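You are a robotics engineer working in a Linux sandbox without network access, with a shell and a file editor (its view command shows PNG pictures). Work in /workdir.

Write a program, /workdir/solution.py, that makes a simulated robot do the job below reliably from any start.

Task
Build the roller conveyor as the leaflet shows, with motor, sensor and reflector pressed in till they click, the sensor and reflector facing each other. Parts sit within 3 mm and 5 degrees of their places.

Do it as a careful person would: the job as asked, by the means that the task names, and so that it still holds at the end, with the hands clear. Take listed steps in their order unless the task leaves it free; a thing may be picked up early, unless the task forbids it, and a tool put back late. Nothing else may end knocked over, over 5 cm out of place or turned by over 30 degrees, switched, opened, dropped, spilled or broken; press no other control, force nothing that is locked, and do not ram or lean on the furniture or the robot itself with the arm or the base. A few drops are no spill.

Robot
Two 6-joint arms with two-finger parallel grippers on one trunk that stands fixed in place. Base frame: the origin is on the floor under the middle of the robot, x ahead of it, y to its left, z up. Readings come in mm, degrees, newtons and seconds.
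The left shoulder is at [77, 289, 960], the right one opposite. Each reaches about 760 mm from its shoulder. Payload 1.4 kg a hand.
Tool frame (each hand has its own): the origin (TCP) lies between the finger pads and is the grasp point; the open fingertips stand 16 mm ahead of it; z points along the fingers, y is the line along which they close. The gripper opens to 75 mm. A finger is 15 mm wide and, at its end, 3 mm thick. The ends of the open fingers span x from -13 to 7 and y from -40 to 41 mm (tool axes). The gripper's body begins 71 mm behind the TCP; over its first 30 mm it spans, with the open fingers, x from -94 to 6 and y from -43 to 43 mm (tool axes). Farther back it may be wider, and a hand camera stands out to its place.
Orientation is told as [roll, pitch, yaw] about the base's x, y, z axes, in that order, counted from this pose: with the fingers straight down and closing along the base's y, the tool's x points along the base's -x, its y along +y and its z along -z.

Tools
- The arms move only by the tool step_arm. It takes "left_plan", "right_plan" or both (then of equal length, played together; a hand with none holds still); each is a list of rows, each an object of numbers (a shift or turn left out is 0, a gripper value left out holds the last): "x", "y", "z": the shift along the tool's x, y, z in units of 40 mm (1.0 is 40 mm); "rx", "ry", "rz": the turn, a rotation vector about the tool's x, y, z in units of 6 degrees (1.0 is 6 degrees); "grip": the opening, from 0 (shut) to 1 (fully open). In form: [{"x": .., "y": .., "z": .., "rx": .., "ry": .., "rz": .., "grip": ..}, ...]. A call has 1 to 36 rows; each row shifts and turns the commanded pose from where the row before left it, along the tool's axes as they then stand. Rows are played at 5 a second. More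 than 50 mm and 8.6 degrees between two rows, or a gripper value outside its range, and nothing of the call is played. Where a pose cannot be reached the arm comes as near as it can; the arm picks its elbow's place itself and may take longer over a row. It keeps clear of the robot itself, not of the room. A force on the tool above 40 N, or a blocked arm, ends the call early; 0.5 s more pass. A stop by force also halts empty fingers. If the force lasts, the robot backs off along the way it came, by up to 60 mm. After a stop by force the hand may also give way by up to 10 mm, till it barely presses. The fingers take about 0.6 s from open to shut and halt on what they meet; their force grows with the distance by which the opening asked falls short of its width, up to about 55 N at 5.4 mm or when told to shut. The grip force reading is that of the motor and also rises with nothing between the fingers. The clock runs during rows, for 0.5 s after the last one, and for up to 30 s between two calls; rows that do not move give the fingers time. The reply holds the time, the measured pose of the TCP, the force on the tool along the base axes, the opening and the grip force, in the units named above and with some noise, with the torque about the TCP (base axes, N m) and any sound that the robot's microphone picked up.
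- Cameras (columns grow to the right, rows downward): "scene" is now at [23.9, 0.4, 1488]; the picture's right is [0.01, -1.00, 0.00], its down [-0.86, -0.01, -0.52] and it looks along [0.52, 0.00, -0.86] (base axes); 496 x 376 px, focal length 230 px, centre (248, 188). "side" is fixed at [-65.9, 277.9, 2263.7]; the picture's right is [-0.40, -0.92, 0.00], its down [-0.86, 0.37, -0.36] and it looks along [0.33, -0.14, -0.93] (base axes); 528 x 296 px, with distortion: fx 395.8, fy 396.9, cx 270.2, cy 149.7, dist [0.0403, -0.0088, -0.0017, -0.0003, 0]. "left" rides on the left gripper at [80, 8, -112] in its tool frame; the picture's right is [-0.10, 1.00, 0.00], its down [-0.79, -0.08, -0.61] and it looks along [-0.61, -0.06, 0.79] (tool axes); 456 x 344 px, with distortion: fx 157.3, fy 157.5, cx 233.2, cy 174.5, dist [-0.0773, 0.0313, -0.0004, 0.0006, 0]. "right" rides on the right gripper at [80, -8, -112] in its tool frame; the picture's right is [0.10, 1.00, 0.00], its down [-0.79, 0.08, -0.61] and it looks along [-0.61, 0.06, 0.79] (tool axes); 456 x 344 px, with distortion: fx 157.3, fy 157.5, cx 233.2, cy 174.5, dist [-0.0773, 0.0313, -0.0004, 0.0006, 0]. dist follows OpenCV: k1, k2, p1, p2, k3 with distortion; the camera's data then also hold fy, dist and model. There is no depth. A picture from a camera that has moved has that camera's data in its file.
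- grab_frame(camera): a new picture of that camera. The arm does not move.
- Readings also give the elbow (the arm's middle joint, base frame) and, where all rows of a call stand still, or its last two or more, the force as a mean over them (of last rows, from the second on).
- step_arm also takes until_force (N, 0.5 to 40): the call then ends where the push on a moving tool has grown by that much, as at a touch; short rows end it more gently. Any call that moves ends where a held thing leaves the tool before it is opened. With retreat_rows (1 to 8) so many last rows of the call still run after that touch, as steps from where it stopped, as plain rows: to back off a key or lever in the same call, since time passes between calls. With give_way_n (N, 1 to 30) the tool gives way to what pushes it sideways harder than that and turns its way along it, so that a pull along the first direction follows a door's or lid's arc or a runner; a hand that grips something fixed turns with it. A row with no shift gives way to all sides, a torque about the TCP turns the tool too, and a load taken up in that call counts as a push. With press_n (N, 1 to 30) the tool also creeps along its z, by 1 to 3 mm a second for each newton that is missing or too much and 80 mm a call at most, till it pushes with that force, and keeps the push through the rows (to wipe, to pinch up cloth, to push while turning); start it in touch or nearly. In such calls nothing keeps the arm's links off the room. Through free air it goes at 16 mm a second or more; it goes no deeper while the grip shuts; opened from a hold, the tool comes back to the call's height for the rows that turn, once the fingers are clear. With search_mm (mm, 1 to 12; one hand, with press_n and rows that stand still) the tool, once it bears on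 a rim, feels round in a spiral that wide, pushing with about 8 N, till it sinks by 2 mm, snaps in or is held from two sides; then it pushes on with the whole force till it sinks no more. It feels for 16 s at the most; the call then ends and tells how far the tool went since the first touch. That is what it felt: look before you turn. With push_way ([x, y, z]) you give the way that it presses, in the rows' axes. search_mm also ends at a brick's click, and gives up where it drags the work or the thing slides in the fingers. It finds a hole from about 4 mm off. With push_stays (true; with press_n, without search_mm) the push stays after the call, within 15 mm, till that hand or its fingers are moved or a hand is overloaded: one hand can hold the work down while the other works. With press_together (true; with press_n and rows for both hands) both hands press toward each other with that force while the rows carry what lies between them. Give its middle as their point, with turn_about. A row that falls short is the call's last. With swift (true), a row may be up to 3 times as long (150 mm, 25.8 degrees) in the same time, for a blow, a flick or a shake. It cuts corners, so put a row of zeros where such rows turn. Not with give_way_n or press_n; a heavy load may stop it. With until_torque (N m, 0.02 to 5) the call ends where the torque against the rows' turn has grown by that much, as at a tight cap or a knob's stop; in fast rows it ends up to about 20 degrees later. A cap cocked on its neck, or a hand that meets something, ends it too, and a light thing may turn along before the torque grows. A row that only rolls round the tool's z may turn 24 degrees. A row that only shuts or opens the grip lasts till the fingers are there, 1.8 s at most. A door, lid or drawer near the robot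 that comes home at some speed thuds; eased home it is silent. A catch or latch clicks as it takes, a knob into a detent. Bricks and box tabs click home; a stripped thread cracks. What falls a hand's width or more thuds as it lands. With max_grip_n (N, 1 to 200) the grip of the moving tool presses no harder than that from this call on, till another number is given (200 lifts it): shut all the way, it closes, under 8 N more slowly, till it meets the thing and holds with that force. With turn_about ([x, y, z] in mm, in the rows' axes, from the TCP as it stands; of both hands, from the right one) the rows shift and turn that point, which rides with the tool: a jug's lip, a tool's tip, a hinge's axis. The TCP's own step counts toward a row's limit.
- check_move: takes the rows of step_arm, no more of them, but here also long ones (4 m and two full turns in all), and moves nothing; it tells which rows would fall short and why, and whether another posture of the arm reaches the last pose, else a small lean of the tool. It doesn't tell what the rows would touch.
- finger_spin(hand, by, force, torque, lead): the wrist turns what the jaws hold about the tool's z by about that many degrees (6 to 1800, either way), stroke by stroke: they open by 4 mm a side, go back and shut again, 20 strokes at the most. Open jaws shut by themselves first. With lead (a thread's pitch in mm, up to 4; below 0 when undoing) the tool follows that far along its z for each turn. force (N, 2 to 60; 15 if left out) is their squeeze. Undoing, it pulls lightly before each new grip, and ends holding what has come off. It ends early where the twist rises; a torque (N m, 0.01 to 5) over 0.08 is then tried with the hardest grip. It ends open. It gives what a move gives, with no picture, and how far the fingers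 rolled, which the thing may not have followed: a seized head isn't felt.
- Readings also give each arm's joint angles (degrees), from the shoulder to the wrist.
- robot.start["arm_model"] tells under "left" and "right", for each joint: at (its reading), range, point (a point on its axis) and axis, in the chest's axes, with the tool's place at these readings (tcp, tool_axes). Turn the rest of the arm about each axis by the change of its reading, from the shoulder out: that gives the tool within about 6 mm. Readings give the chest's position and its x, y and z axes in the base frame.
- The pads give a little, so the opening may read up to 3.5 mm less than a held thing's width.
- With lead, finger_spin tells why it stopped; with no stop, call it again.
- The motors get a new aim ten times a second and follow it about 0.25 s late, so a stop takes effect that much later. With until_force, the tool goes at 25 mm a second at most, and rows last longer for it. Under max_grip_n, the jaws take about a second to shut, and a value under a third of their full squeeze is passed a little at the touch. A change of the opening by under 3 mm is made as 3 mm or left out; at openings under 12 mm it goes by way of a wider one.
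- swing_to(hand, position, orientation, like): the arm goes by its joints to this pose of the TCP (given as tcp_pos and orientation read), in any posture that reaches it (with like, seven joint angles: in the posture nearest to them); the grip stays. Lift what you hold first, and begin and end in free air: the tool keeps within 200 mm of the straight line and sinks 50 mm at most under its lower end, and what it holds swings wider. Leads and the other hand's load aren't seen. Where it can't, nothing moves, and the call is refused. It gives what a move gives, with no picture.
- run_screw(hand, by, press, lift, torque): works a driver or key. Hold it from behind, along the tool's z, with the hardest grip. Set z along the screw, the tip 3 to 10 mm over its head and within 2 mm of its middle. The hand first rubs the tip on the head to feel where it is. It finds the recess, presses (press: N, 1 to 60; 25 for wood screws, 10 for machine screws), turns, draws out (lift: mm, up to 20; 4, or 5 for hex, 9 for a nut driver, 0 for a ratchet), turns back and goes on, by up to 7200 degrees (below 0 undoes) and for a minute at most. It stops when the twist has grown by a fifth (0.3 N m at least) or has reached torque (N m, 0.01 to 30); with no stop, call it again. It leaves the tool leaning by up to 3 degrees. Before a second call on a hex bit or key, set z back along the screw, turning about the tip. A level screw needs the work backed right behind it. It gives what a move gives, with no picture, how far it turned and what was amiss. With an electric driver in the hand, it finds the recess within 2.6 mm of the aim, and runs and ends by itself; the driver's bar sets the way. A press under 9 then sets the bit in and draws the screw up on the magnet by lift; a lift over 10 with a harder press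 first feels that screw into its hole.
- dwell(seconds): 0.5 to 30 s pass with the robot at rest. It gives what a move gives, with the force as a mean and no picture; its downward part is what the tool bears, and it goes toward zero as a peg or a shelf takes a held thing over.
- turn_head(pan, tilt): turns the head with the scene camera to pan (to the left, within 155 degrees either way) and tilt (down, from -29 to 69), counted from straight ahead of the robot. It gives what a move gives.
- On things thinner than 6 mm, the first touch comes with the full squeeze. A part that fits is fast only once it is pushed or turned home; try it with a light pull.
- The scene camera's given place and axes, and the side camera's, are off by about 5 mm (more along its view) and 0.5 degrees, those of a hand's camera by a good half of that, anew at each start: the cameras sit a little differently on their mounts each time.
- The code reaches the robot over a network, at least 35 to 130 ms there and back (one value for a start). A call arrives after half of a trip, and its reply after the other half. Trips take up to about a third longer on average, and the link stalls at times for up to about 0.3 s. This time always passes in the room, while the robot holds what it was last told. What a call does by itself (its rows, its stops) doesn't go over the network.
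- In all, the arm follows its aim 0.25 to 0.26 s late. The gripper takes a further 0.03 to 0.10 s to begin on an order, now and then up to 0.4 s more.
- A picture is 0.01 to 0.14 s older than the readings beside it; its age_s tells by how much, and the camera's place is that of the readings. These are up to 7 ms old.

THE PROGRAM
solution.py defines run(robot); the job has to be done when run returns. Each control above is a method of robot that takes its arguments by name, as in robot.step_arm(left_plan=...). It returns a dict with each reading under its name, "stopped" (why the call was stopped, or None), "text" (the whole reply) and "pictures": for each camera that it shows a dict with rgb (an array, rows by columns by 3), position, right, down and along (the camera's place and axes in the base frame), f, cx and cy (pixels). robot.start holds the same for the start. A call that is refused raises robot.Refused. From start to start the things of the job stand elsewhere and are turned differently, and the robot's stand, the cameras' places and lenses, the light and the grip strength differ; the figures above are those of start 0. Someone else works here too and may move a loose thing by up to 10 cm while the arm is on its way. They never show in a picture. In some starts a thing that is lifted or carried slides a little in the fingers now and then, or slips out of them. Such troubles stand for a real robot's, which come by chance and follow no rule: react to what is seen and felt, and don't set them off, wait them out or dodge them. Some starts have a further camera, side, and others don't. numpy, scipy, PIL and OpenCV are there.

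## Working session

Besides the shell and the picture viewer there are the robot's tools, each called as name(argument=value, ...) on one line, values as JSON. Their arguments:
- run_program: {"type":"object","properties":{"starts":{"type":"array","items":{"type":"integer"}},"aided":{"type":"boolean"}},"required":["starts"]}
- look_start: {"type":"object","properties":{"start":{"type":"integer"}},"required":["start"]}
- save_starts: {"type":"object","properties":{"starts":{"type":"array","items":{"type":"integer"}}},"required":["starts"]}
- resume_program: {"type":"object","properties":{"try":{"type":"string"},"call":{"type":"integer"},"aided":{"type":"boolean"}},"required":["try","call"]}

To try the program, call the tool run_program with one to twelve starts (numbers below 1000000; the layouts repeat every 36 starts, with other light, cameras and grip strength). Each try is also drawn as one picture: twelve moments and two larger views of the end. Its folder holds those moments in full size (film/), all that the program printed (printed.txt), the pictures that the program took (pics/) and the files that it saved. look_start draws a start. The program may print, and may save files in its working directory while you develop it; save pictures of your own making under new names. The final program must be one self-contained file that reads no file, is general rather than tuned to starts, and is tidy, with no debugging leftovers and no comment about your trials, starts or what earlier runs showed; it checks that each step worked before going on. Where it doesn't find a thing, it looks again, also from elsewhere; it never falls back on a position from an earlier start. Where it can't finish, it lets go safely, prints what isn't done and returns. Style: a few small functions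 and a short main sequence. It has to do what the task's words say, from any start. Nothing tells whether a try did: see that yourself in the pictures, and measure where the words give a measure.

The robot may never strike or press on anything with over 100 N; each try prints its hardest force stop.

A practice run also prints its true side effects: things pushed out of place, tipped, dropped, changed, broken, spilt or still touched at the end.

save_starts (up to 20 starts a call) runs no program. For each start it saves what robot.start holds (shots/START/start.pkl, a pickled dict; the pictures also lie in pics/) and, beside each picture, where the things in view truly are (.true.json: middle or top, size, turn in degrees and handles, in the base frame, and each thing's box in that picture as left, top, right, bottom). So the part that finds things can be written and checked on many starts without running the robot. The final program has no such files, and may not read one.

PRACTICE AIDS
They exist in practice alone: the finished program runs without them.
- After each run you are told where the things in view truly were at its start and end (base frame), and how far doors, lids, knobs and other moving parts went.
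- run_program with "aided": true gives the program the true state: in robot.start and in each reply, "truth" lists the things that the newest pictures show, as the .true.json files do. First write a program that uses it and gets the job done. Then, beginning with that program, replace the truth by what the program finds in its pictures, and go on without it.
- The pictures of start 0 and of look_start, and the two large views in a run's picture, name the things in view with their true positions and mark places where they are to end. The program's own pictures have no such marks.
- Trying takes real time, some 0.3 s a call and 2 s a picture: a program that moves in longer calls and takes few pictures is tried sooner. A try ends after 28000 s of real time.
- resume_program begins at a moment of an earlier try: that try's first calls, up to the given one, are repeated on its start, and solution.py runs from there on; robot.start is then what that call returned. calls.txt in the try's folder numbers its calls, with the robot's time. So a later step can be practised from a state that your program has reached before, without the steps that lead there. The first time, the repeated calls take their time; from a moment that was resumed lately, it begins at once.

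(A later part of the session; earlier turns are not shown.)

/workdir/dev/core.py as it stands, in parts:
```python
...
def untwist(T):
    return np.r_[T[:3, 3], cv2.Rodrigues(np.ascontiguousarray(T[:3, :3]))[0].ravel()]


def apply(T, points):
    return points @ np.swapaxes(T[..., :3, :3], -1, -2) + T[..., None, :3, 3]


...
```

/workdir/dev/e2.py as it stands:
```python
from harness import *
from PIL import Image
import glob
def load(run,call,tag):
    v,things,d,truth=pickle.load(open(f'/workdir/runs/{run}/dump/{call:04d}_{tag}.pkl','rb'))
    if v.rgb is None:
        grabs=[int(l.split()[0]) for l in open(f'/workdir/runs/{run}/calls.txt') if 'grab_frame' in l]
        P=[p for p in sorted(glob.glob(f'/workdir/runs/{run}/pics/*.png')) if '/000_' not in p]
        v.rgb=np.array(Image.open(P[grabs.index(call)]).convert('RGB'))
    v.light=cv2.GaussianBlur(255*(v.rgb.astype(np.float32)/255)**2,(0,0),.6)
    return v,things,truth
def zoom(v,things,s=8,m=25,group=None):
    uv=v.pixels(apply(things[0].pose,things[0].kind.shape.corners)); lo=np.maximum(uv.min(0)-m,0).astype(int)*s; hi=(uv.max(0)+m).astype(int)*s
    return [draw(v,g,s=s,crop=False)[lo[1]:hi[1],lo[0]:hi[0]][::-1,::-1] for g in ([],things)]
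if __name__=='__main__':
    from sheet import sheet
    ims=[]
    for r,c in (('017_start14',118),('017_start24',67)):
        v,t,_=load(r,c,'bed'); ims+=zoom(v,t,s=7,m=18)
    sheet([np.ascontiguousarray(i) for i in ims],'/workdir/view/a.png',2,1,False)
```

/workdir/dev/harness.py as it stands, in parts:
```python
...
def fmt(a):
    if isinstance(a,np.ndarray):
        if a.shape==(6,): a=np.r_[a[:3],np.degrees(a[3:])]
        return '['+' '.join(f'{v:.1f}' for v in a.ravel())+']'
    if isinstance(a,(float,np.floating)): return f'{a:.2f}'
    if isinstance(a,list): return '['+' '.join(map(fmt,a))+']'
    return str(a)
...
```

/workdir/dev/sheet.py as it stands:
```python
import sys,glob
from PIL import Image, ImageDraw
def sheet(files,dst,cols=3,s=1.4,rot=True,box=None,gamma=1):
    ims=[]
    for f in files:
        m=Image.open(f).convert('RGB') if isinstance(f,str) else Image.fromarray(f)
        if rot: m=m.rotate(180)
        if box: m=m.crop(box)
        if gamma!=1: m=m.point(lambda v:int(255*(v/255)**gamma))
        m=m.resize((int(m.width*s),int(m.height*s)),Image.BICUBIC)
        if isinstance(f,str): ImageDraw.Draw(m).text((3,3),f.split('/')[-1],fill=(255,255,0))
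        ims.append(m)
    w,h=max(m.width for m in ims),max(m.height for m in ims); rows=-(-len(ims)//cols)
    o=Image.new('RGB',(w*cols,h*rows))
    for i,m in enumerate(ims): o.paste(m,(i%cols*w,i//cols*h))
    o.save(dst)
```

run_program(starts=[0,24,14], aided=true)

```text
start 0: the program ran to its end; ended at 1168 s after 804 calls; force stops 0; side effects: conv roller4 is still touched; picture: runs/019_start0/film.png
truly, at the start (base frame, mm): conveyor bed middle [445.0, -1.0, 752.0], turned -85.0 degrees; side frame middle [452.0, 310.0, 775.0], turned -82.0 degrees; guide rail middle [287.0, 340.0, 748.0], turned 55.0 degrees; side frame middle [644.0, 374.0, 775.0], turned 116.0 degrees; guide rail middle [385.0, 346.0, 748.0], turned -90.0 degrees; drive roller middle [475.0, -486.0, 751.0], turned 98.0 degrees; steel roller middle [258.0, -290.0, 751.0], turned -180.0 degrees; steel roller middle [286.0, -128.0, 751.0], turned 167.0 degrees; steel roller middle [373.0, -249.0, 759.0], turned -90.0 degrees; steel roller middle [571.0, -265.0, 751.0], turned 166.0 degrees; end stop middle [385.0, -441.0, 770.0], turned -96.0 degrees; gear motor middle [641.0, -377.0, 754.0], turned -37.0 degrees; light sensor middle [493.0, -261.0, 800.0], turned -83.0 degrees; reflector middle [500.0, -325.0, 800.0], turned -83.0 degrees; roller cradle middle [373.0, -292.0, 746.0], turned -90.0 degrees; post stand middle [496.0, -293.0, 749.0], turned -83.0 degrees
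truly, at the end (base frame, mm): conveyor bed middle [445.0, -1.0, 752.0], turned -85.0 degrees; side frame middle [504.0, 5.0, 787.0], turned 95.0 degrees; guide rail middle [287.0, 340.0, 748.0], turned 55.0 degrees; side frame middle [388.0, -6.0, 786.0], turned -85.0 degrees; guide rail middle [385.0, 346.0, 748.0], turned -90.0 degrees; drive roller middle [441.0, 79.0, 796.0], turned 94.0 degrees; steel roller middle [258.0, -290.0, 751.0], turned -180.0 degrees; steel roller middle [286.0, -128.0, 751.0], turned 167.0 degrees; steel roller middle [373.0, -249.0, 759.0], turned -90.0 degrees; steel roller middle [445.0, 45.0, 813.0], turned 95.0 degrees; end stop middle [385.0, -441.0, 770.0], turned -96.0 degrees; gear motor middle [446.0, 79.0, 768.0], turned -85.0 degrees; light sensor middle [493.0, -261.0, 800.0], turned -83.0 degrees; reflector middle [500.0, -325.0, 800.0], turned -83.0 degrees; conveyor leaflet middle [712.0, 23.0, 873.0], turned -87.0 degrees; post stand middle [496.0, -293.0, 749.0], turned -83.0 degrees
not finished: 4 too many troubles

start 24: the program ran to its end; ended at 1175 s after 715 calls; force stops 0; side effects: conv motor is still touched; picture: runs/019_start24/film.png
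truly, at the start (base frame, mm): conveyor bed middle [517.0, 199.0, 752.0], turned -86.0 degrees; side frame middle [445.0, 500.0, 775.0], turned -100.0 degrees; guide rail middle [340.0, 426.0, 748.0], turned 76.0 degrees; side frame middle [624.0, 504.0, 775.0], turned 20.0 degrees; guide rail middle [327.0, 223.0, 748.0], turned -74.0 degrees; drive roller middle [328.0, 46.0, 751.0], turned 177.0 degrees; steel roller middle [391.0, -260.0, 759.0], turned -80.0 degrees; steel roller middle [710.0, -179.0, 751.0], turned -77.0 degrees; steel roller middle [466.0, -135.0, 751.0], turned 176.0 degrees; steel roller middle [284.0, 56.0, 751.0], turned -3.0 degrees; end stop middle [625.0, -266.0, 770.0], turned -74.0 degrees; gear motor middle [591.0, 16.0, 757.0], turned -84.0 degrees; light sensor middle [539.0, -123.0, 800.0], turned -93.0 degrees; reflector middle [535.0, -188.0, 800.0], turned -93.0 degrees; roller cradle middle [376.0, -172.0, 746.0], turned -80.0 degrees; post stand middle [537.0, -156.0, 749.0], turned -93.0 degrees
truly, at the end (base frame, mm): conveyor bed middle [517.0, 199.0, 752.0], turned -86.0 degrees; side frame middle [445.0, 500.0, 775.0], turned -100.0 degrees; guide rail middle [340.0, 426.0, 748.0], turned 76.0 degrees; side frame middle [624.0, 504.0, 775.0], turned 20.0 degrees; guide rail middle [327.0, 223.0, 748.0], turned -74.0 degrees; drive roller middle [328.0, 46.0, 751.0], turned 177.0 degrees; steel roller middle [391.0, -260.0, 759.0], turned -80.0 degrees; steel roller middle [710.0, -179.0, 751.0], turned -77.0 degrees; steel roller middle [466.0, -135.0, 751.0], turned 176.0 degrees; steel roller middle [284.0, 56.0, 751.0], turned -3.0 degrees; end stop middle [625.0, -266.0, 770.0], turned -74.0 degrees;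 gear motor middle [512.0, 279.0, 772.0], turned -87.0 degrees; light sensor middle [539.0, -123.0, 800.0], turned -93.0 degrees; reflector middle [535.0, -188.0, 800.0], turned -93.0 degrees; conveyor leaflet middle [791.0, 135.0, 873.0], turned -82.0 degrees; post stand middle [537.0, -156.0, 749.0], turned -93.0 degrees
not finished: 0 too many troubles

start 14: the program ran to its end; ended at 191 s after 84 calls; force stops 0; side effects: none; picture: runs/019_start14/film.png
truly, at the start (base frame, mm): conveyor bed middle [515.0, 98.0, 752.0], turned -92.0 degrees; side frame middle [455.0, 451.0, 775.0], turned -108.0 degrees; guide rail middle [359.0, 254.0, 748.0], turned -91.0 degrees; side frame middle [725.0, 411.0, 775.0], turned -17.0 degrees; guide rail middle [296.0, 242.0, 748.0], turned 84.0 degrees; drive roller middle [292.0, -74.0, 751.0], turned 158.0 degrees; steel roller middle [396.0, -413.0, 751.0], turned -56.0 degrees; steel roller middle [327.0, 57.0, 751.0], turned -13.0 degrees; steel roller middle [420.0, -146.0, 759.0], turned -79.0 degrees; steel roller middle [312.0, -194.0, 751.0], turned 24.0 degrees; end stop middle [608.0, -381.0, 770.0], turned -77.0 degrees; gear motor middle [726.0, -323.0, 754.0], turned -48.0 degrees; light sensor middle [546.0, -202.0, 800.0], turned -90.0 degrees; reflector middle [546.0, -267.0, 800.0], turned -90.0 degrees; roller cradle middle [428.0, -188.0, 746.0], turned -79.0 degrees; post stand middle [546.0, -234.0, 749.0], turned -90.0 degrees
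truly, at the end (base frame, mm): conveyor bed middle [515.0, 98.0, 752.0], turned -92.0 degrees; side frame middle [455.0, 451.0, 775.0], turned -108.0 degrees; guide rail middle [359.0, 254.0, 748.0], turned -91.0 degrees; side frame middle [725.0, 411.0, 775.0], turned -17.0 degrees; guide rail middle [296.0, 242.0, 748.0], turned 84.0 degrees; drive roller middle [292.0, -74.0, 751.0], turned 158.0 degrees; steel roller middle [396.0, -413.0, 751.0], turned -56.0 degrees; steel roller middle [327.0, 57.0, 751.0], turned -13.0 degrees; steel roller middle [420.0, -146.0, 759.0], turned -79.0 degrees; steel roller middle [312.0, -194.0, 751.0], turned 24.0 degrees; end stop middle [608.0, -381.0, 770.0], turned -77.0 degrees; gear motor middle [728.0, -378.0, 754.0], turned -53.0 degrees; light sensor middle [546.0, -202.0, 800.0], turned -90.0 degrees; reflector middle [546.0, -267.0, 800.0], turned -90.0 degrees; post stand middle [546.0, -234.0, 749.0], turned -90.0 degrees; conveyor leaflet middle [768.0, -28.0, 873.0], turned -99.0 degrees
not finished: 0 too many troubles
```

```bash
cd /workdir/runs; grep -v ' find \| close \| twins \| refresh ' 019_start24/notes.txt | cut -c1-200 | head -60
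```

```text
43 106s STEP 0 motor
47 121s take motor 1.33 0 2 48.00
54 130s gripped 27.30 28 [-0.7 -0.6 1.0 -0.2 0.3 -0.1]
55 130s load 0.74 56.16 [-0.5 -0.0 0.0 0.0 0.2 0.1] 27.30
57 132s load 0.75 55.09 [0.0 0.0 -0.0 -0.0 0.4 -0.0] 27.30
58 139s corner [-2.2 2.9 2.2 -2.9] 3
59 139s load 0.64 54.52 [-0.0 -0.0 -2.9 -0.1 -0.3 0.1] 27.30
59 139s bed 0.81 228.45 [-0.3 -0.7 -1.2 -0.4 0.2 0.2] true [-78.8 5.5 58.1] err [0.0 2.3 -1.4]
61 141s load 0.52 55.71 [-0.0 -0.1 -2.8 -0.1 -0.3 0.1] 27.30
61 141s bed 0.77 191.66 [-1.0 -2.9 -1.1 -0.1 0.2 -0.0] true [-84.9 4.9 41.1] err [0.2 2.2 -0.8]
65 146s aimed [0.2 -0.3 -0.2 1.0 -0.2 -0.0]
66 147s landed [-1.8 2.3 4.5 3.0 3.0 -0.0] 5.50
67 149s slid [0.5 -1.6 4.6 2.2 2.4 -0.5]
68 151s upright [0.8 0.6 5.6 0.8 0.4 -0.2]
69 153s sunk [-0.7 1.3 3.5 0.9 0.5 -0.2]
70 155s press 12 750.41
71 156s press 18 746.82
72 159s EVENT step_arm [stopped in row 6 (left hand): the arm was blocked; the commanded pose is now the measured one]
74 161s corner [-2.2 2.9 2.2 -2.9] 0
75 161s load 0.54 56.79 [-0.0 -0.1 -1.9 -0.0 5.9 0.1] 27.30
75 161s bed 0.75 182.12 [-0.2 -1.9 0.0 -0.4 0.0 0.1] true [-80.2 0.6 30.1] err [0.1 2.6 -1.2]
78 166s aimed [0.5 -0.0 1.1 -0.0 0.2 0.3]
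79 168s landed [-2.8 -2.5 3.9 -3.0 2.9 -0.0] 5.50
80 170s slid [-2.2 2.8 3.1 -2.4 2.7 0.6]
81 172s upright [-2.5 0.3 4.4 -0.6 0.1 -0.0]
82 174s sunk [-3.6 -0.2 2.7 -0.7 0.1 -0.3]
83 175s press 12 749.89
84 178s EVENT step_arm [stopped in row 6 (left hand): the arm was blocked; the commanded pose is now the measured one]
86 180s corner [-2.2 2.9 2.2 -2.9] 3
87 180s load 0.62 56.21 [-0.0 -0.1 -2.0 -0.1 7.5 0.1] 27.30
87 180s bed 0.75 196.51 [0.2 -1.8 0.2 -0.5 0.1 0.1] true [-80.4 -2.4 32.1] err [-0.1 1.8 -0.7]
92 187s aimed [-1.2 -0.0 0.2 0.2 0.8 -0.3]
93 189s landed [-3.1 3.1 3.8 3.2 2.8 0.0] 5.50
94 191s slid [-1.0 -2.2 3.0 2.6 2.3 -0.7]
95 192s upright [-0.7 0.2 4.0 0.7 -0.2 0.1]
96 194s sunk [-2.0 0.0 2.1 0.8 -0.1 -0.0]
97 196s press 12 749.73
98 198s EVENT step_arm [stopped in row 6 (left hand): the arm was blocked; the commanded pose is now the measured one]
100 201s corner [-2.2 2.9 2.2 -2.9] 0
101 201s load 0.68 54.91 [-0.0 -0.1 -1.8 -0.1 8.6 0.1] 27.30
101 201s bed 0.76 190.18 [0.2 -2.0 0.1 -0.5 0.0 -0.1] true [-80.2 -0.4 32.1] err [-0.3 2.1 -0.3]
106 208s aimed [0.7 0.5 1.2 -0.3 0.1 -0.1]
107 210s landed [-2.4 -5.9 4.0 -3.9 2.8 -0.7] 5.50
108 212s slid [-1.3 -2.2 3.6 -3.3 2.7 -0.3]
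109 214s upright [-1.5 -4.4 4.0 -0.4 0.2 -0.6]
110 215s sunk [-2.6 -5.2 2.2 -0.5 0.3 -0.8]
111 217s press 12 749.79
112 219s EVENT step_arm [stopped in row 6 (left hand): the arm was blocked; the commanded pose is now the measured one]
114 222s corner [-2.2 2.9 2.2 -2.9] 3
115 222s load 0.47 52.95 [-0.0 -0.2 -1.4 -0.0 6.4 -0.0] 27.30
115 222s bed 0.72 201.48 [0.2 -2.1 -0.3 -0.7 -0.1 -0.3] true [-76.2 0.3 33.1] err [1.2 1.6 0.6]
119 229s aimed [1.2 0.2 0.4 0.5 0.3 0.1]
120 230s landed [-2.1 3.9 5.3 3.1 2.4 0.2] 5.50
121 232s slid [0.4 -0.5 5.2 2.4 1.9 -0.3]
122 234s upright [-0.2 0.3 4.1 0.6 0.2 -0.1]
123 236s sunk [-1.4 0.5 2.3 0.7 0.3 -0.1]
124 238s press 12 749.18
125 239s press 18 745.38
126 242s EVENT step_arm [stopped in row 6 (left hand): the arm was blocked; the commanded pose is now the measured one]
128 244s corner [-2.2 2.9 2.2 -2.9] 0
```

```bash
cd /workdir/runs; grep -v ' find ' 019_start14/notes.txt | cut -c1-250 | head -40
```

```text
41 100s STEP 0 motor
44 110s twins 1.02 [0.82 0.61 0.61]
44 110s refresh motor 1.00 1.02 12.30 off [8.3 1.1 -0.5]
44 110s take motor 22.10 1 25 75.00
46 120s close 32 0.18 97.48 [0.1 2.1 -0.4 -0.0 0.1 2.6]
46 120s TROUBLE the motor is not where it was
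50 129s twins -0.68 [-0.81 -0.63 -0.63]
50 129s refresh motor 1.00 1.02 59.75 off [14.8 0.3 1.2]
50 129s take motor 26.83 1 25 75.00
52 138s close 32 0.80 94.27 [2.0 -0.4 -1.9 -0.1 -0.1 -0.8]
52 138s close 32 0.80 94.27 [2.0 -0.4 -1.9 -0.1 -0.1 -0.8]
59 148s close 0 0.60 68.36 [-1.8 -0.8 4.6 -0.0 -0.2 -1.0]
59 148s close 0 0.61 163.22 [0.5 -0.2 -0.4 -0.1 0.0 -0.3]
62 151s close None 0.42 75.95 [0.1 -0.2 0.4 0.3 0.1 -0.6]
62 151s close None 0.55 239.54 [-0.2 -0.0 0.2 0.1 0.3 -0.1]
63 153s gripped 57.60 57 [-0.0 0.3 -1.5 0.0 0.8 -0.2]
64 153s load 0.22 70.63 [1.2 -0.7 -0.0 -0.1 -0.9 -0.3] 57.60
64 153s TROUBLE the motor does not show in the fingers
69 163s twins 0.67 [0.83 0.59 0.59]
69 163s refresh motor 1.00 0.83 41.73 off [14.1 -2.6 1.7]
69 163s take motor 17.96 1 35 75.00
71 168s close 32 0.53 105.03 [2.1 1.4 -3.2 -0.0 0.0 -0.1]
71 168s close 32 0.53 105.03 [2.1 1.4 -3.2 -0.0 0.0 -0.1]
78 177s close 0 0.27 106.29 [-5.4 -0.5 0.3 -0.1 0.1 -0.0]
78 177s TROUBLE the motor is not where it was
82 183s twins 0.81 [0.55 1.04 1.04]
82 183s refresh motor 0.99 1.04 34.71 off [14.0 -2.6 1.7]
82 183s take motor 27.12 1 25 75.00
84 191s close 32 0.28 90.32 [2.6 0.4 0.8 0.0 -0.0 -2.0]
84 191s TROUBLE the motor is not where it was
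```

```bash
cd /workdir/runs; grep -v ' find \| close \| twins \| refresh \| load ' 019_start0/notes.txt | cut -c1-170 | awk '$1<330' | head -120
```

```text
46 127s spot [565.0 -360.0 755.0] True
49 139s spot [490.0 330.0 755.0] True
49 139s STEP 0 motor
52 151s take motor 22.43 1 122 60.00
54 162s TROUBLE the motor is not where it was
59 172s take motor 24.15 1 121 60.00
67 189s gripped 29.40 30 [0.1 0.2 0.5 0.1 0.1 0.1]
70 191s detour inf 17.90
76 208s down 2 [-1.1 0.6 1.4 0.1 0.1 0.1]
77 210s down 6 [-1.2 0.8 1.6 0.4 0.1 -0.1]
82 220s take motor 13.19 1 33 75.00
90 235s gripped 55.40 57 [0.5 0.9 -1.5 0.1 -0.0 -0.2]
93 238s detour inf 7.82
98 258s down 2 [0.3 0.1 1.5 0.0 -0.0 0.3]
99 259s down 6 [-0.0 -2.0 1.5 -0.7 0.2 0.1]
106 281s take motor 1.17 0 80 75.00
113 294s gripped 55.40 57 [-0.2 -0.5 2.7 -0.0 -0.4 0.3]
117 303s corner [-0.5 3.5 0.7 -3.4] 3
118 303s bed 0.86 233.65 [-0.0 0.3 -0.5 -0.0 -0.2 0.1] true [-79.4 10.0 63.1] err [1.4 0.2 -2.7]
120 306s bed 0.80 232.31 [-0.0 0.7 -0.3 0.1 -0.0 0.1] true [-82.9 5.2 42.1] err [1.3 0.5 -2.9]
121 307s aimed [0.5 -0.2 -0.0 -0.8 -0.2 0.6]
122 308s landed [-5.1 4.1 3.2 3.8 3.5 -0.0] 5.50
123 310s slid [-2.0 -1.3 3.1 3.0 2.5 -0.4]
124 312s upright [-0.1 -2.4 -0.0 0.0 -0.2 -0.1]
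125 314s sunk [-1.1 -2.3 -2.1 0.1 -0.1 -0.1]
126 316s press 12 744.81
127 318s EVENT step_arm [heard: snap]
127 318s press 18 742.94
131 322s check True 0.68 83.82 [-0.2 -0.3 -0.4 0.1 -0.0 -0.7] true [-79.6 8.0 28.1] err [0.0 0.3 -1.4]
131 322s STEP 1 side frame
133 329s take side frame 0.79 0 25 26.00
141 342s gripped 5.80 6 [-0.7 -0.9 -0.3 -0.1 0.0 -0.1]
147 357s bed 0.78 319.51 [3.2 -1.4 0.6 0.2 -0.3 -0.2] true [-2.8 59.5 77.9] err [0.3 0.5 3.4]
149 359s bed 0.75 338.49 [2.7 -1.5 0.8 0.2 -0.3 -0.1] true [-1.2 55.3 58.9] err [0.1 -0.5 -0.3]
154 364s aimed [4.0 -2.4 3.4 -0.2 -0.8 -0.0]
155 366s lowered [-1.0 -0.3 7.9 -0.1 0.2 0.0] 14
156 367s home [-0.2 -1.0 -0.3 -0.2 0.1 -0.1]
157 367s bed 0.74 359.29 [3.0 -1.7 0.4 0.2 -0.3 -0.1] true [-0.0 57.2 45.9] err [0.1 0.2 -0.3]
157 367s seated [0.2 -0.2 0.8 -0.2 -0.3 -0.1] 1.45
161 373s check True 0.81 249.16 [0.0 0.1 -0.2 0.2 -0.1 0.2] true [-0.0 57.2 45.9] err [-0.0 0.3 -1.1]
161 373s STEP 2 side frame
163 379s take side frame 3.36 0 36 30.00
174 396s gripped 6.00 6 [0.8 -0.7 -0.2 -0.3 -0.3 -0.0]
180 413s bed 0.78 427.43 [0.1 -1.4 1.3 -0.1 0.2 0.1] true [8.2 -55.9 84.9] err [-0.5 -1.0 -3.7]
182 415s bed 0.79 415.07 [0.4 -1.6 0.9 -0.2 0.1 0.0] true [2.1 -56.4 63.9] err [-0.5 -1.3 -4.2]
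187 420s aimed [0.6 0.3 2.0 0.6 -0.3 0.0]
188 422s lowered [1.3 2.9 6.6 0.5 -0.5 -0.1] 14
189 423s home [3.2 1.0 5.6 0.2 -0.6 0.1]
190 423s bed 0.78 415.01 [-0.2 -1.0 0.2 -0.2 0.1 0.0] true [-2.9 -56.0 58.9] err [-0.1 -1.6 -7.9]
190 423s seated [3.9 0.2 6.1 0.2 -1.5 0.1] 10.02
193 426s bed 0.79 433.97 [0.0 -0.2 2.3 -0.1 0.1 -0.1] true [-3.0 -57.0 65.9] err [-0.2 -0.7 -6.4]
198 431s aimed [-0.6 1.5 -1.1 -0.2 -0.1 -0.0]
199 433s lowered [3.7 2.1 5.9 0.6 -0.8 0.0] 14
200 434s home [2.2 3.5 4.5 0.4 -0.7 -0.1]
201 434s bed 0.79 404.46 [-1.2 0.1 0.3 -0.1 0.2 -0.1] true [-2.2 -59.0 58.9] err [-0.7 -0.9 -7.0]
201 434s seated [3.7 2.7 6.9 0.4 -1.3 -0.1] 10.72
204 437s bed 0.80 427.93 [-0.0 0.0 2.4 -0.0 0.1 -0.1] true [-5.3 -60.8 65.9] err [-0.1 -1.2 -6.0]
206 440s aimed [0.2 0.7 0.5 -0.5 0.2 0.2]
207 441s lowered [1.4 1.3 6.7 0.3 -0.5 -0.3] 14
208 443s home [0.5 0.9 -0.3 0.2 0.0 -0.1]
209 443s bed 0.77 410.25 [-0.1 -0.7 0.6 -0.0 0.2 0.1] true [0.0 -57.2 50.9] err [-0.1 -1.4 -4.5]
209 443s seated [-0.4 1.2 1.5 0.1 0.9 -0.1] 3.66
213 448s check True 0.76 208.90 [0.4 0.5 0.1 0.1 -0.1 -0.1] true [-0.1 -58.2 45.9] err [-0.3 0.3 -0.9]
213 448s STEP 3 drive roller
216 460s take drive roller 2.42 1 25 42.00
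223 473s gripped 20.70 22 [-0.3 -0.2 0.5 0.3 -0.0 0.4]
229 485s bed 0.77 553.06 [-1.3 1.2 -1.6 0.1 -0.2 0.3] true [-80.0 4.0 113.0] err [0.3 -0.5 0.8]
231 487s bed 0.78 498.76 [-2.1 1.4 -2.0 0.3 -0.1 0.5] true [-80.0 3.0 82.0] err [-0.9 -1.3 1.0]
236 493s aimed [-1.8 -0.4 -4.7 -0.1 -0.5 -0.2]
237 495s lowered [1.4 7.5 21.3 0.7 -0.4 0.3] 16
240 497s bed 0.77 487.29 [-1.0 1.4 -1.2 0.2 -0.2 0.3] true [-80.0 3.0 77.0] err [0.3 -1.1 1.4]
245 502s aimed [-1.5 -0.2 -2.4 -0.9 0.2 0.4]
246 504s lowered [1.0 7.7 20.7 0.8 -0.5 0.4] 16
249 506s bed 0.77 474.56 [-1.1 1.4 -1.3 0.2 -0.2 0.4] true [-80.0 3.0 77.0] err [-0.2 -1.0 1.6]
254 511s aimed [-1.4 -0.7 -2.7 -1.0 0.2 0.1]
255 513s lowered [1.1 7.7 20.8 0.8 -0.3 0.2] 16
258 515s bed 0.77 482.37 [-0.7 1.5 -1.4 0.2 -0.2 0.4] true [-80.0 3.0 77.0] err [0.1 -0.8 1.4]
260 517s aimed [-0.6 0.3 -2.3 -1.1 0.4 -0.1]
261 518s lowered [0.7 7.6 20.8 0.9 -0.4 0.1] 16
264 520s bed 0.77 478.16 [-1.5 0.9 -1.2 0.3 -0.2 0.3] true [-80.0 3.0 77.0] err [-0.3 -0.8 1.3]
269 527s aimed [-2.4 -0.4 -2.6 -1.7 0.1 0.1]
270 528s lowered [1.4 8.1 19.9 1.0 -0.8 0.2] 16
273 530s bed 0.75 481.76 [-1.2 1.0 -1.3 0.2 -0.1 0.4] true [-80.0 3.0 77.0] err [-0.3 -1.6 1.2]
274 532s aimed [0.5 -0.3 -2.3 -1.0 0.6 0.1]
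275 534s lowered [1.2 8.0 20.2 0.6 -0.7 0.2] 16
278 536s bed 0.76 485.27 [-1.1 1.4 -1.6 0.1 -0.2 0.4] true [-80.0 3.0 77.0] err [-0.1 -1.0 1.2]
283 541s aimed [-1.2 0.2 -2.1 -0.9 0.7 0.4]
284 543s lowered [0.8 7.8 20.6 0.5 -0.6 0.2] 16
287 545s bed 0.76 487.16 [-1.6 1.1 -1.5 0.2 -0.1 0.4] true [-80.0 3.0 77.0] err [-0.0 -0.9 0.5]
292 551s aimed [-0.6 -1.3 -2.8 -0.1 0.8 0.4]
293 552s lowered [1.2 8.2 20.6 0.5 -0.6 0.0] 16
296 554s bed 0.73 501.04 [-0.9 1.4 -1.4 0.4 0.1 0.4] true [-80.2 1.0 78.0] err [-0.3 -0.7 1.0]
301 560s aimed [0.5 -0.1 -3.2 0.5 0.8 0.1]
302 562s lowered [1.7 8.5 21.5 0.4 -0.3 0.2] 16
305 564s bed 0.77 501.83 [-0.4 2.4 -1.9 0.3 0.1 0.4] true [-80.1 2.0 79.0] err [0.3 -0.7 0.1]
310 571s aimed [-1.2 0.5 -3.4 -0.7 -0.7 -0.1]
311 572s lowered [-0.7 7.2 21.4 1.0 0.0 -0.3] 16
314 574s bed 0.79 495.97 [-1.1 1.8 -1.4 0.3 0.0 0.5] true [-80.0 3.0 78.0] err [-0.7 -1.2 1.6]
319 580s aimed [-0.1 -1.1 -3.2 -1.1 0.0 -0.1]
320 582s lowered [0.8 8.1 21.3 1.1 -0.3 0.1] 16
323 584s bed 0.78 489.95 [-0.9 2.0 -1.7 0.2 0.1 0.5] true [-80.0 3.0 78.0] err [-0.3 -1.2 1.4]
328 589s aimed [-0.4 -0.1 -3.5 -1.6 -0.4 0.6]
329 591s lowered [0.7 8.3 21.9 1.2 0.2 -0.3] 16
```

```bash
cd /workdir/runs; awk '$1>=146 && $1<=158' 019_start0/trace.txt;  awk '$1>=178 && $1<=209' 019_start0/trace.txt | cut -c1-175; grep ' load \| close ' 019_start0/notes.txt | awk '$1>=163 && $1<=213'
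```

```text
146 l 17 q -34.48 67.10 -58.25 -15.15 -6.99 -49.02 lag -0.25 -0.18 1.60 -1.54 -0.51 -0.64 bias 0.09 -0.62 -0.73 0.07 0.10 -0.11 F [0.7, 0.0, -0.8] w 5.8
148 l 7 q -34.48 64.40 -47.87 -23.17 -8.29 -48.97 lag -0.04 -0.19 0.36 -0.72 -0.37 -0.45 bias 0.08 -0.92 0.62 -0.67 0.09 -0.12 F [5.0, -2.2, 1.4] w 5.8
150 l 2 q -34.47 64.18 -47.66 -23.96 -7.87 -48.97 lag -0.04 -2.63 0.16 -0.82 0.50 -0.41 bias 0.08 -0.92 0.24 -0.44 0.14 -0.12 F [7.8, -4.2, -3.4] w 5.8
151 l 2 q -34.47 64.17 -47.66 -23.38 -8.10 -48.96 lag -0.05 -2.58 0.15 -0.01 -0.44 -0.38 bias 0.08 -0.92 0.24 -0.35 0.05 -0.12 F [-1.2, 1.5, -4.9] w 5.8
152 l 2 q -34.48 64.26 -48.92 -22.91 -8.02 -48.95 lag -0.04 -1.67 0.27 -0.61 -0.28 -0.38 bias 0.08 -0.92 0.24 -0.46 0.09 -0.12 F [-4.0, 3.0, -3.8] w 5.8
153 l 2 q -34.47 64.20 -48.77 -23.00 -8.02 -48.95 lag -0.05 -1.51 1.36 -0.53 -0.20 -0.72 bias 0.08 -0.92 0.53 -0.46 0.09 -0.12 F [4.0, -2.7, -1.4] w 5.8
154 l 2 q -34.48 64.27 -47.82 -22.88 -8.07 -49.00 lag -0.04 -1.58 0.58 -0.64 -0.15 -0.67 bias 0.08 -0.92 0.58 -0.46 0.09 -0.12 F [6.3, -3.4, -1.6] w 5.8
155 l 5 q -34.55 64.80 -47.32 -24.51 -7.69 -48.95 lag -0.25 0.29 0.89 -1.10 0.58 -0.42 bias 0.08 -0.92 0.30 -0.46 0.09 -0.12 F [1.5, 0.6, 0.5] w 5.8
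156 l 5 q -34.62 65.14 -46.11 -26.04 -7.83 -48.98 lag -0.20 0.49 1.65 -2.05 -0.41 -0.34 bias 0.08 -0.92 0.30 -0.46 0.09 -0.12 F [2.5, -1.3, 3.7] w 5.8
158 l 2 q -34.53 64.99 -46.01 -26.08 -7.77 -48.96 lag 0.03 -0.64 -0.14 -0.30 -0.10 -0.14 bias 0.08 -0.92 0.30 -0.46 0.09 -0.12 F [-4.0, 2.4, -2.2] w 5.8
178 l 36 q -24.50 49.70 -58.90 -5.80 2.10 18.80 lag -0.04 -2.51 -0.28 -0.56 -1.00 -1.34 bias 0.10 -0.60 -0.74 -0.47 0.00 -0.01 F [8.4, -3.6, 1.3] w 6.0
179 l 27 q -47.39 59.61 -44.45 -19.13 -0.69 -36.33 lag 0.53 -2.47 1.23 -0.65 -0.05 -0.78 bias 0.10 -0.60 -0.74 -0.47 0.00 -0.01 F [5.0, -4.3, -3.0] w 6.0
181 l 7 q -47.10 59.72 -39.33 -23.47 -0.55 -36.65 lag 0.36 -0.24 0.17 0.24 1.09 -0.60 bias 0.11 -0.83 0.25 -0.47 0.22 -0.11 F [1.7, -1.6, -0.9] w 6.0
183 l 3 q -47.05 59.51 -39.09 -23.44 -0.64 -36.80 lag 0.22 -2.30 -0.07 0.99 1.30 -0.58 bias 0.09 -0.83 -0.06 0.06 0.33 -0.11 F [3.4, -4.4, -2.8] w 6.0
184 l 2 q -47.10 59.52 -39.11 -23.41 -0.50 -36.75 lag 0.27 -2.48 -0.05 0.95 1.27 -0.40 bias 0.09 -0.90 -0.06 0.19 0.49 -0.10 F [2.7, -2.7, -4.3] w 6.0
185 l 2 q -47.10 59.51 -39.12 -23.39 -0.50 -36.75 lag 0.24 -2.45 -0.03 0.94 1.47 -0.35 bias 0.09 -0.90 -0.06 0.19 0.57 -0.10 F [1.6, -3.3, -3.1] w 6.0
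186 l 2 q -47.04 59.50 -39.12 -23.38 -0.50 -36.82 lag 0.18 -2.44 -0.03 0.93 1.57 -0.28 bias 0.09 -0.90 -0.06 0.19 0.66 -0.10 F [3.1, -2.7, -3.6] w 6.0
187 l 2 q -47.04 59.50 -39.14 -23.36 -0.50 -36.82 lag 0.18 -2.44 -0.02 0.92 1.52 -0.28 bias 0.09 -0.90 -0.06 0.19 0.76 -0.10 F [2.2, -3.2, -4.3] w 6.0
188 l 5 q -47.41 60.76 -39.16 -23.66 0.09 -36.57 lag -0.06 -0.00 0.78 -0.87 1.43 0.37 bias 0.09 -0.90 -0.06 0.19 0.76 -0.10 F [-1.6, 1.9, -1.5] w 6.0
189 l 5 q -47.22 60.55 -38.48 -24.22 0.39 -36.57 lag 0.32 0.94 1.69 -2.62 1.12 0.15 bias 0.09 -0.90 -0.06 0.19 0.76 -0.10 F [3.6, -4.3, 7.2] w 6.0
191 l 2 q -47.20 60.42 -38.46 -24.11 0.39 -36.59 lag 0.09 -0.76 -0.15 0.03 0.71 -0.05 bias 0.09 -0.90 -0.06 0.19 0.76 -0.10 F [-1.5, 1.5, -1.8] w 6.0
192 l 5 q -47.25 60.31 -40.18 -21.92 0.41 -36.65 lag 0.14 -2.75 -1.16 1.40 0.70 0.00 bias 0.09 -0.90 -0.06 0.19 0.76 -0.10 F [0.2, -0.5, -4.9] w 6.0
194 l 3 q -47.31 60.24 -40.29 -22.34 0.21 -36.57 lag 0.21 -2.86 -0.62 0.04 -0.32 -0.08 bias 0.09 -1.12 -0.22 0.53 0.76 -0.10 F [2.3, -2.4, -3.2] w 6.0
195 l 2 q -47.27 60.10 -40.24 -22.39 -0.13 -36.60 lag 0.17 -2.85 -0.63 0.31 -0.08 -0.04 bias 0.09 -1.30 -0.22 0.58 0.49 -0.10 F [2.8, -4.0, -4.0] w 6.0
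196 l 2 q -47.19 60.22 -40.48 -22.20 -0.20 -36.49 lag 0.08 -3.12 -0.33 0.12 0.28 0.45 bias 0.09 -1.40 -0.22 0.58 0.50 -0.10 F [1.8, -3.4, -4.0] w 6.0
197 l 2 q -47.25 59.56 -40.28 -22.55 -0.31 -36.60 lag 0.14 -2.36 -0.53 0.62 -0.13 0.28 bias 0.09 -1.40 -0.22 0.58 0.50 -0.08 F [4.8, -4.8, -3.6] w 6.0
198 l 2 q -47.29 59.62 -40.30 -22.44 -0.32 -36.57 lag 0.18 -1.96 0.87 0.51 0.20 0.14 bias 0.09 -1.26 -0.22 0.58 0.48 -0.08 F [4.7, -5.8, -2.2] w 6.0
199 l 5 q -47.14 59.64 -37.19 -24.79 -0.37 -36.73 lag 0.32 -0.43 0.61 -0.58 0.25 -0.50 bias 0.09 -1.26 -0.11 0.58 0.48 -0.08 F [3.0, -5.0, 0.8] w 6.0
200 l 5 q -47.43 59.47 -36.56 -25.45 -0.27 -36.54 lag 0.02 0.50 1.53 -2.24 0.15 0.31 bias 0.09 -1.26 -0.11 0.58 0.48 -0.08 F [3.7, -4.5, 4.5] w 6.0
202 l 2 q -47.36 59.29 -36.46 -25.37 -0.27 -36.71 lag 0.07 -1.10 -0.23 0.42 0.40 -0.02 bias 0.09 -1.26 -0.11 0.58 0.48 -0.08 F [5.1, -5.1, 0.4] w 6.0
203 l 5 q -47.32 59.21 -38.23 -22.45 -0.22 -36.67 lag 0.03 -3.15 -0.93 0.83 0.34 -0.05 bias 0.09 -1.26 -0.11 0.58 0.48 -0.08 F [-0.5, 1.1, -5.6] w 6.0
205 l 5 q -47.30 58.61 -38.15 -24.21 -0.31 -36.73 lag 0.02 -2.58 -0.66 0.24 0.44 0.00 bias 0.09 -1.33 -0.16 0.43 0.48 -0.08 F [3.9, -5.2, -3.5] w 6.0
206 l 2 q -47.35 58.65 -38.15 -24.04 -0.27 -36.69 lag 0.07 -2.01 -0.51 1.32 0.40 -0.04 bias 0.09 -1.31 -0.16 0.60 0.48 -0.08 F [3.4, -3.7, -3.6] w 6.0
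207 l 5 q -47.17 58.84 -36.05 -26.03 -0.69 -36.97 lag 0.49 -0.33 0.53 -0.20 -0.15 -0.41 bias 0.09 -1.31 -0.16 0.64 0.48 -0.08 F [1.5, -2.9, -0.8] w 6.0
208 l 5 q -47.09 58.81 -34.49 -28.03 -0.90 -36.83 lag 0.39 0.43 0.59 -0.54 0.03 0.47 bias 0.09 -1.31 -0.16 0.64 0.48 -0.08 F [0.1, -1.0, -0.3] w 6.0
165 386s close 32 0.66 225.68 [-1.5 -0.2 -2.1 0.0 0.3 -0.2]
165 386s close 32 0.66 225.68 [-1.5 -0.2 -2.1 0.0 0.3 -0.2]
170 391s close 0 0.65 246.00 [0.5 -0.7 -0.6 -0.1 -0.1 -0.3]
170 391s close 0 0.64 466.94 [0.3 -0.4 -0.4 0.1 -0.1 -0.1]
173 395s close None 0.64 209.12 [0.2 -2.5 0.9 0.2 -0.0 -0.1]
173 395s close None 0.58 674.29 [0.0 0.0 -1.2 0.3 0.0 0.1]
175 396s load 0.68 157.87 [2.5 -0.6 0.0 1.3 0.8 -0.3] 6.00
177 398s load 0.72 155.97 [-0.0 -0.2 -3.2 -0.1 0.5 0.1] 6.00
180 413s load 0.74 158.07 [0.0 -0.2 -4.0 -0.2 0.6 0.1] 6.00
182 415s load 0.74 159.29 [-0.0 -0.2 -3.1 -0.2 0.1 0.1] 6.00
190 423s load 0.73 156.44 [-0.1 -0.3 -3.9 -0.2 1.0 0.0] 6.00
193 426s load 0.74 159.69 [-0.0 -0.2 -3.0 -0.2 0.9 0.0] 6.00
201 434s load 0.75 155.52 [-0.0 -0.2 -3.0 -0.2 1.6 0.0] 6.00
204 437s load 0.75 160.16 [-0.0 -0.3 -3.1 -0.2 1.5 0.0] 6.00
209 443s load 0.73 159.27 [0.1 -0.2 -3.2 -0.2 0.6 0.2] 6.00
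```

```bash
cd /workdir/dev; python - <<'E'
from sheet import sheet
import glob
R='/workdir/runs/019_start0/ov/'
F=[glob.glob(R+f'{n:04d}_{t}.jpg')[0] for n,t in ((175,'load'),(177,'load'),(182,'bed'),(190,'bed'))]
sheet(F,'/workdir/view/a.png',2,1,False)
E
```

```text
(no output)
```

View /workdir/view/a.png

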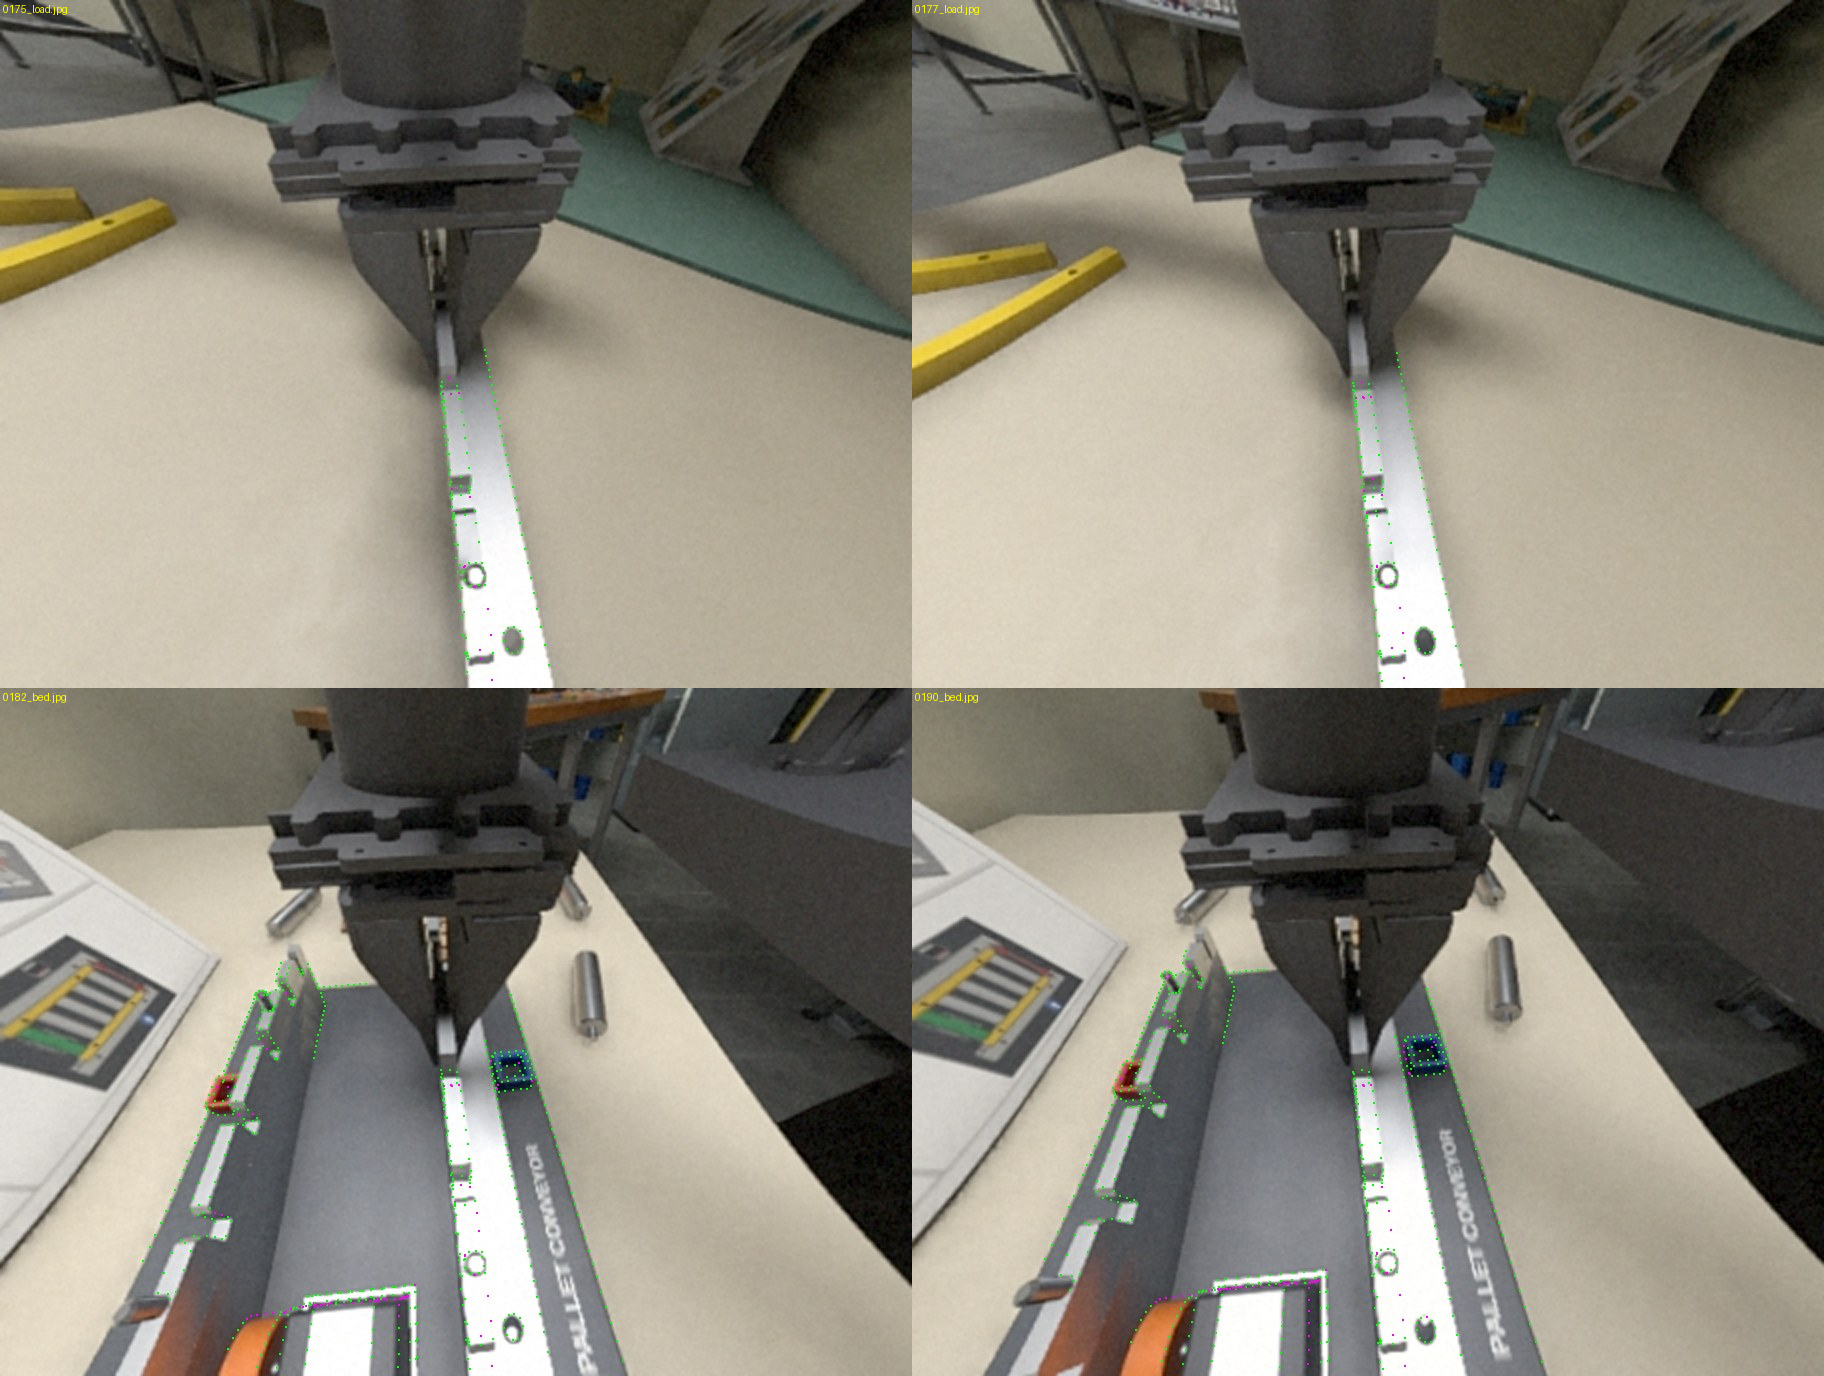

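```bash
cd /workdir/dev; python - <<'E'
from e2 import *
for c in (180,182,190,193,209):
    v,things,truth=load('019_start0',c,'bed')
    t=[t for t in truth if t['name']=='side frame' and t['centre'][0]<420][0]
    bed=[t for t in things if t.kind is BED][0]; part=things[0]
    print(c,t['centre'],t['tilt'],t['foot_top_z'],'est ends z',apply(inv(bed.pose)@part.pose,np.array([[-120,0,0],[0,0,0],[120,0,0.]]))[:,2].round(1),'cam',(inv(bed.pose)@v.pose)[:3,3].round(1), 'cam in part',(inv(part.pose)@v.pose)[:3,3].round(1))
    f=fit([v],[part],part.pose,(10,10,10,5,5,5),COARSE)
    print('    free',fmt(untwist(inv(part.pose)@f.motion@part.pose)),f.quality.round(2),np.sqrt(np.diag(inv(f.information)))[:3].round(2))
E
```

```text
180 [390.0, -14.0, 829.0] 2 [790.0, 869.0] est ends z [48.5 46.3 44.1] cam [-57.2 -41.  209. ] cam in part [ 62.4  -4.7 163.9]
    free [0.1 0.2 -0.9 0.1 -0.3 -0.1] 0.74 [0.29 0.17 0.95]
182 [389.0, -8.0, 807.0] 2 [769.0, 846.0] est ends z [26.6 24.7 22.9] cam [-61.9 -40.9 187.5] cam in part [ 61.4  -4.6 163.7]
    free [0.1 0.1 -0.9 0.1 -0.4 -0.1] 0.74 [0.29 0.17 0.94]
190 [389.0, -3.0, 799.0] 1 [764.0, 834.0] est ends z [13.  16.1 19.2] cam [-63.2 -41.1 180.7] cam in part [ 63.5  -4.7 163.1]
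    free [0.3 -0.0 0.5 -0.1 0.4 -0.0] 0.71 [0.3  0.19 1.08]
193 [388.0, -3.0, 807.0] 1 [771.0, 842.0] est ends z [21.3 24.5 27.8] cam [-62.8 -40.9 188.6] cam in part [ 63.2  -4.5 162.4]
    free [0.0 -0.2 1.7 -0.1 0.5 -0.0] 0.73 [0.26 0.18 0.98]
209 [388.0, -6.0, 794.0] 2 [756.0, 832.0] est ends z [13.3 11.5  9.7] cam [-64.6 -42.1 173.5] cam in part [ 62.6  -4.7 163. ]
    free [-0.0 0.1 -0.6 0.1 -0.4 -0.1] 0.75 [0.28 0.17 0.96]
```

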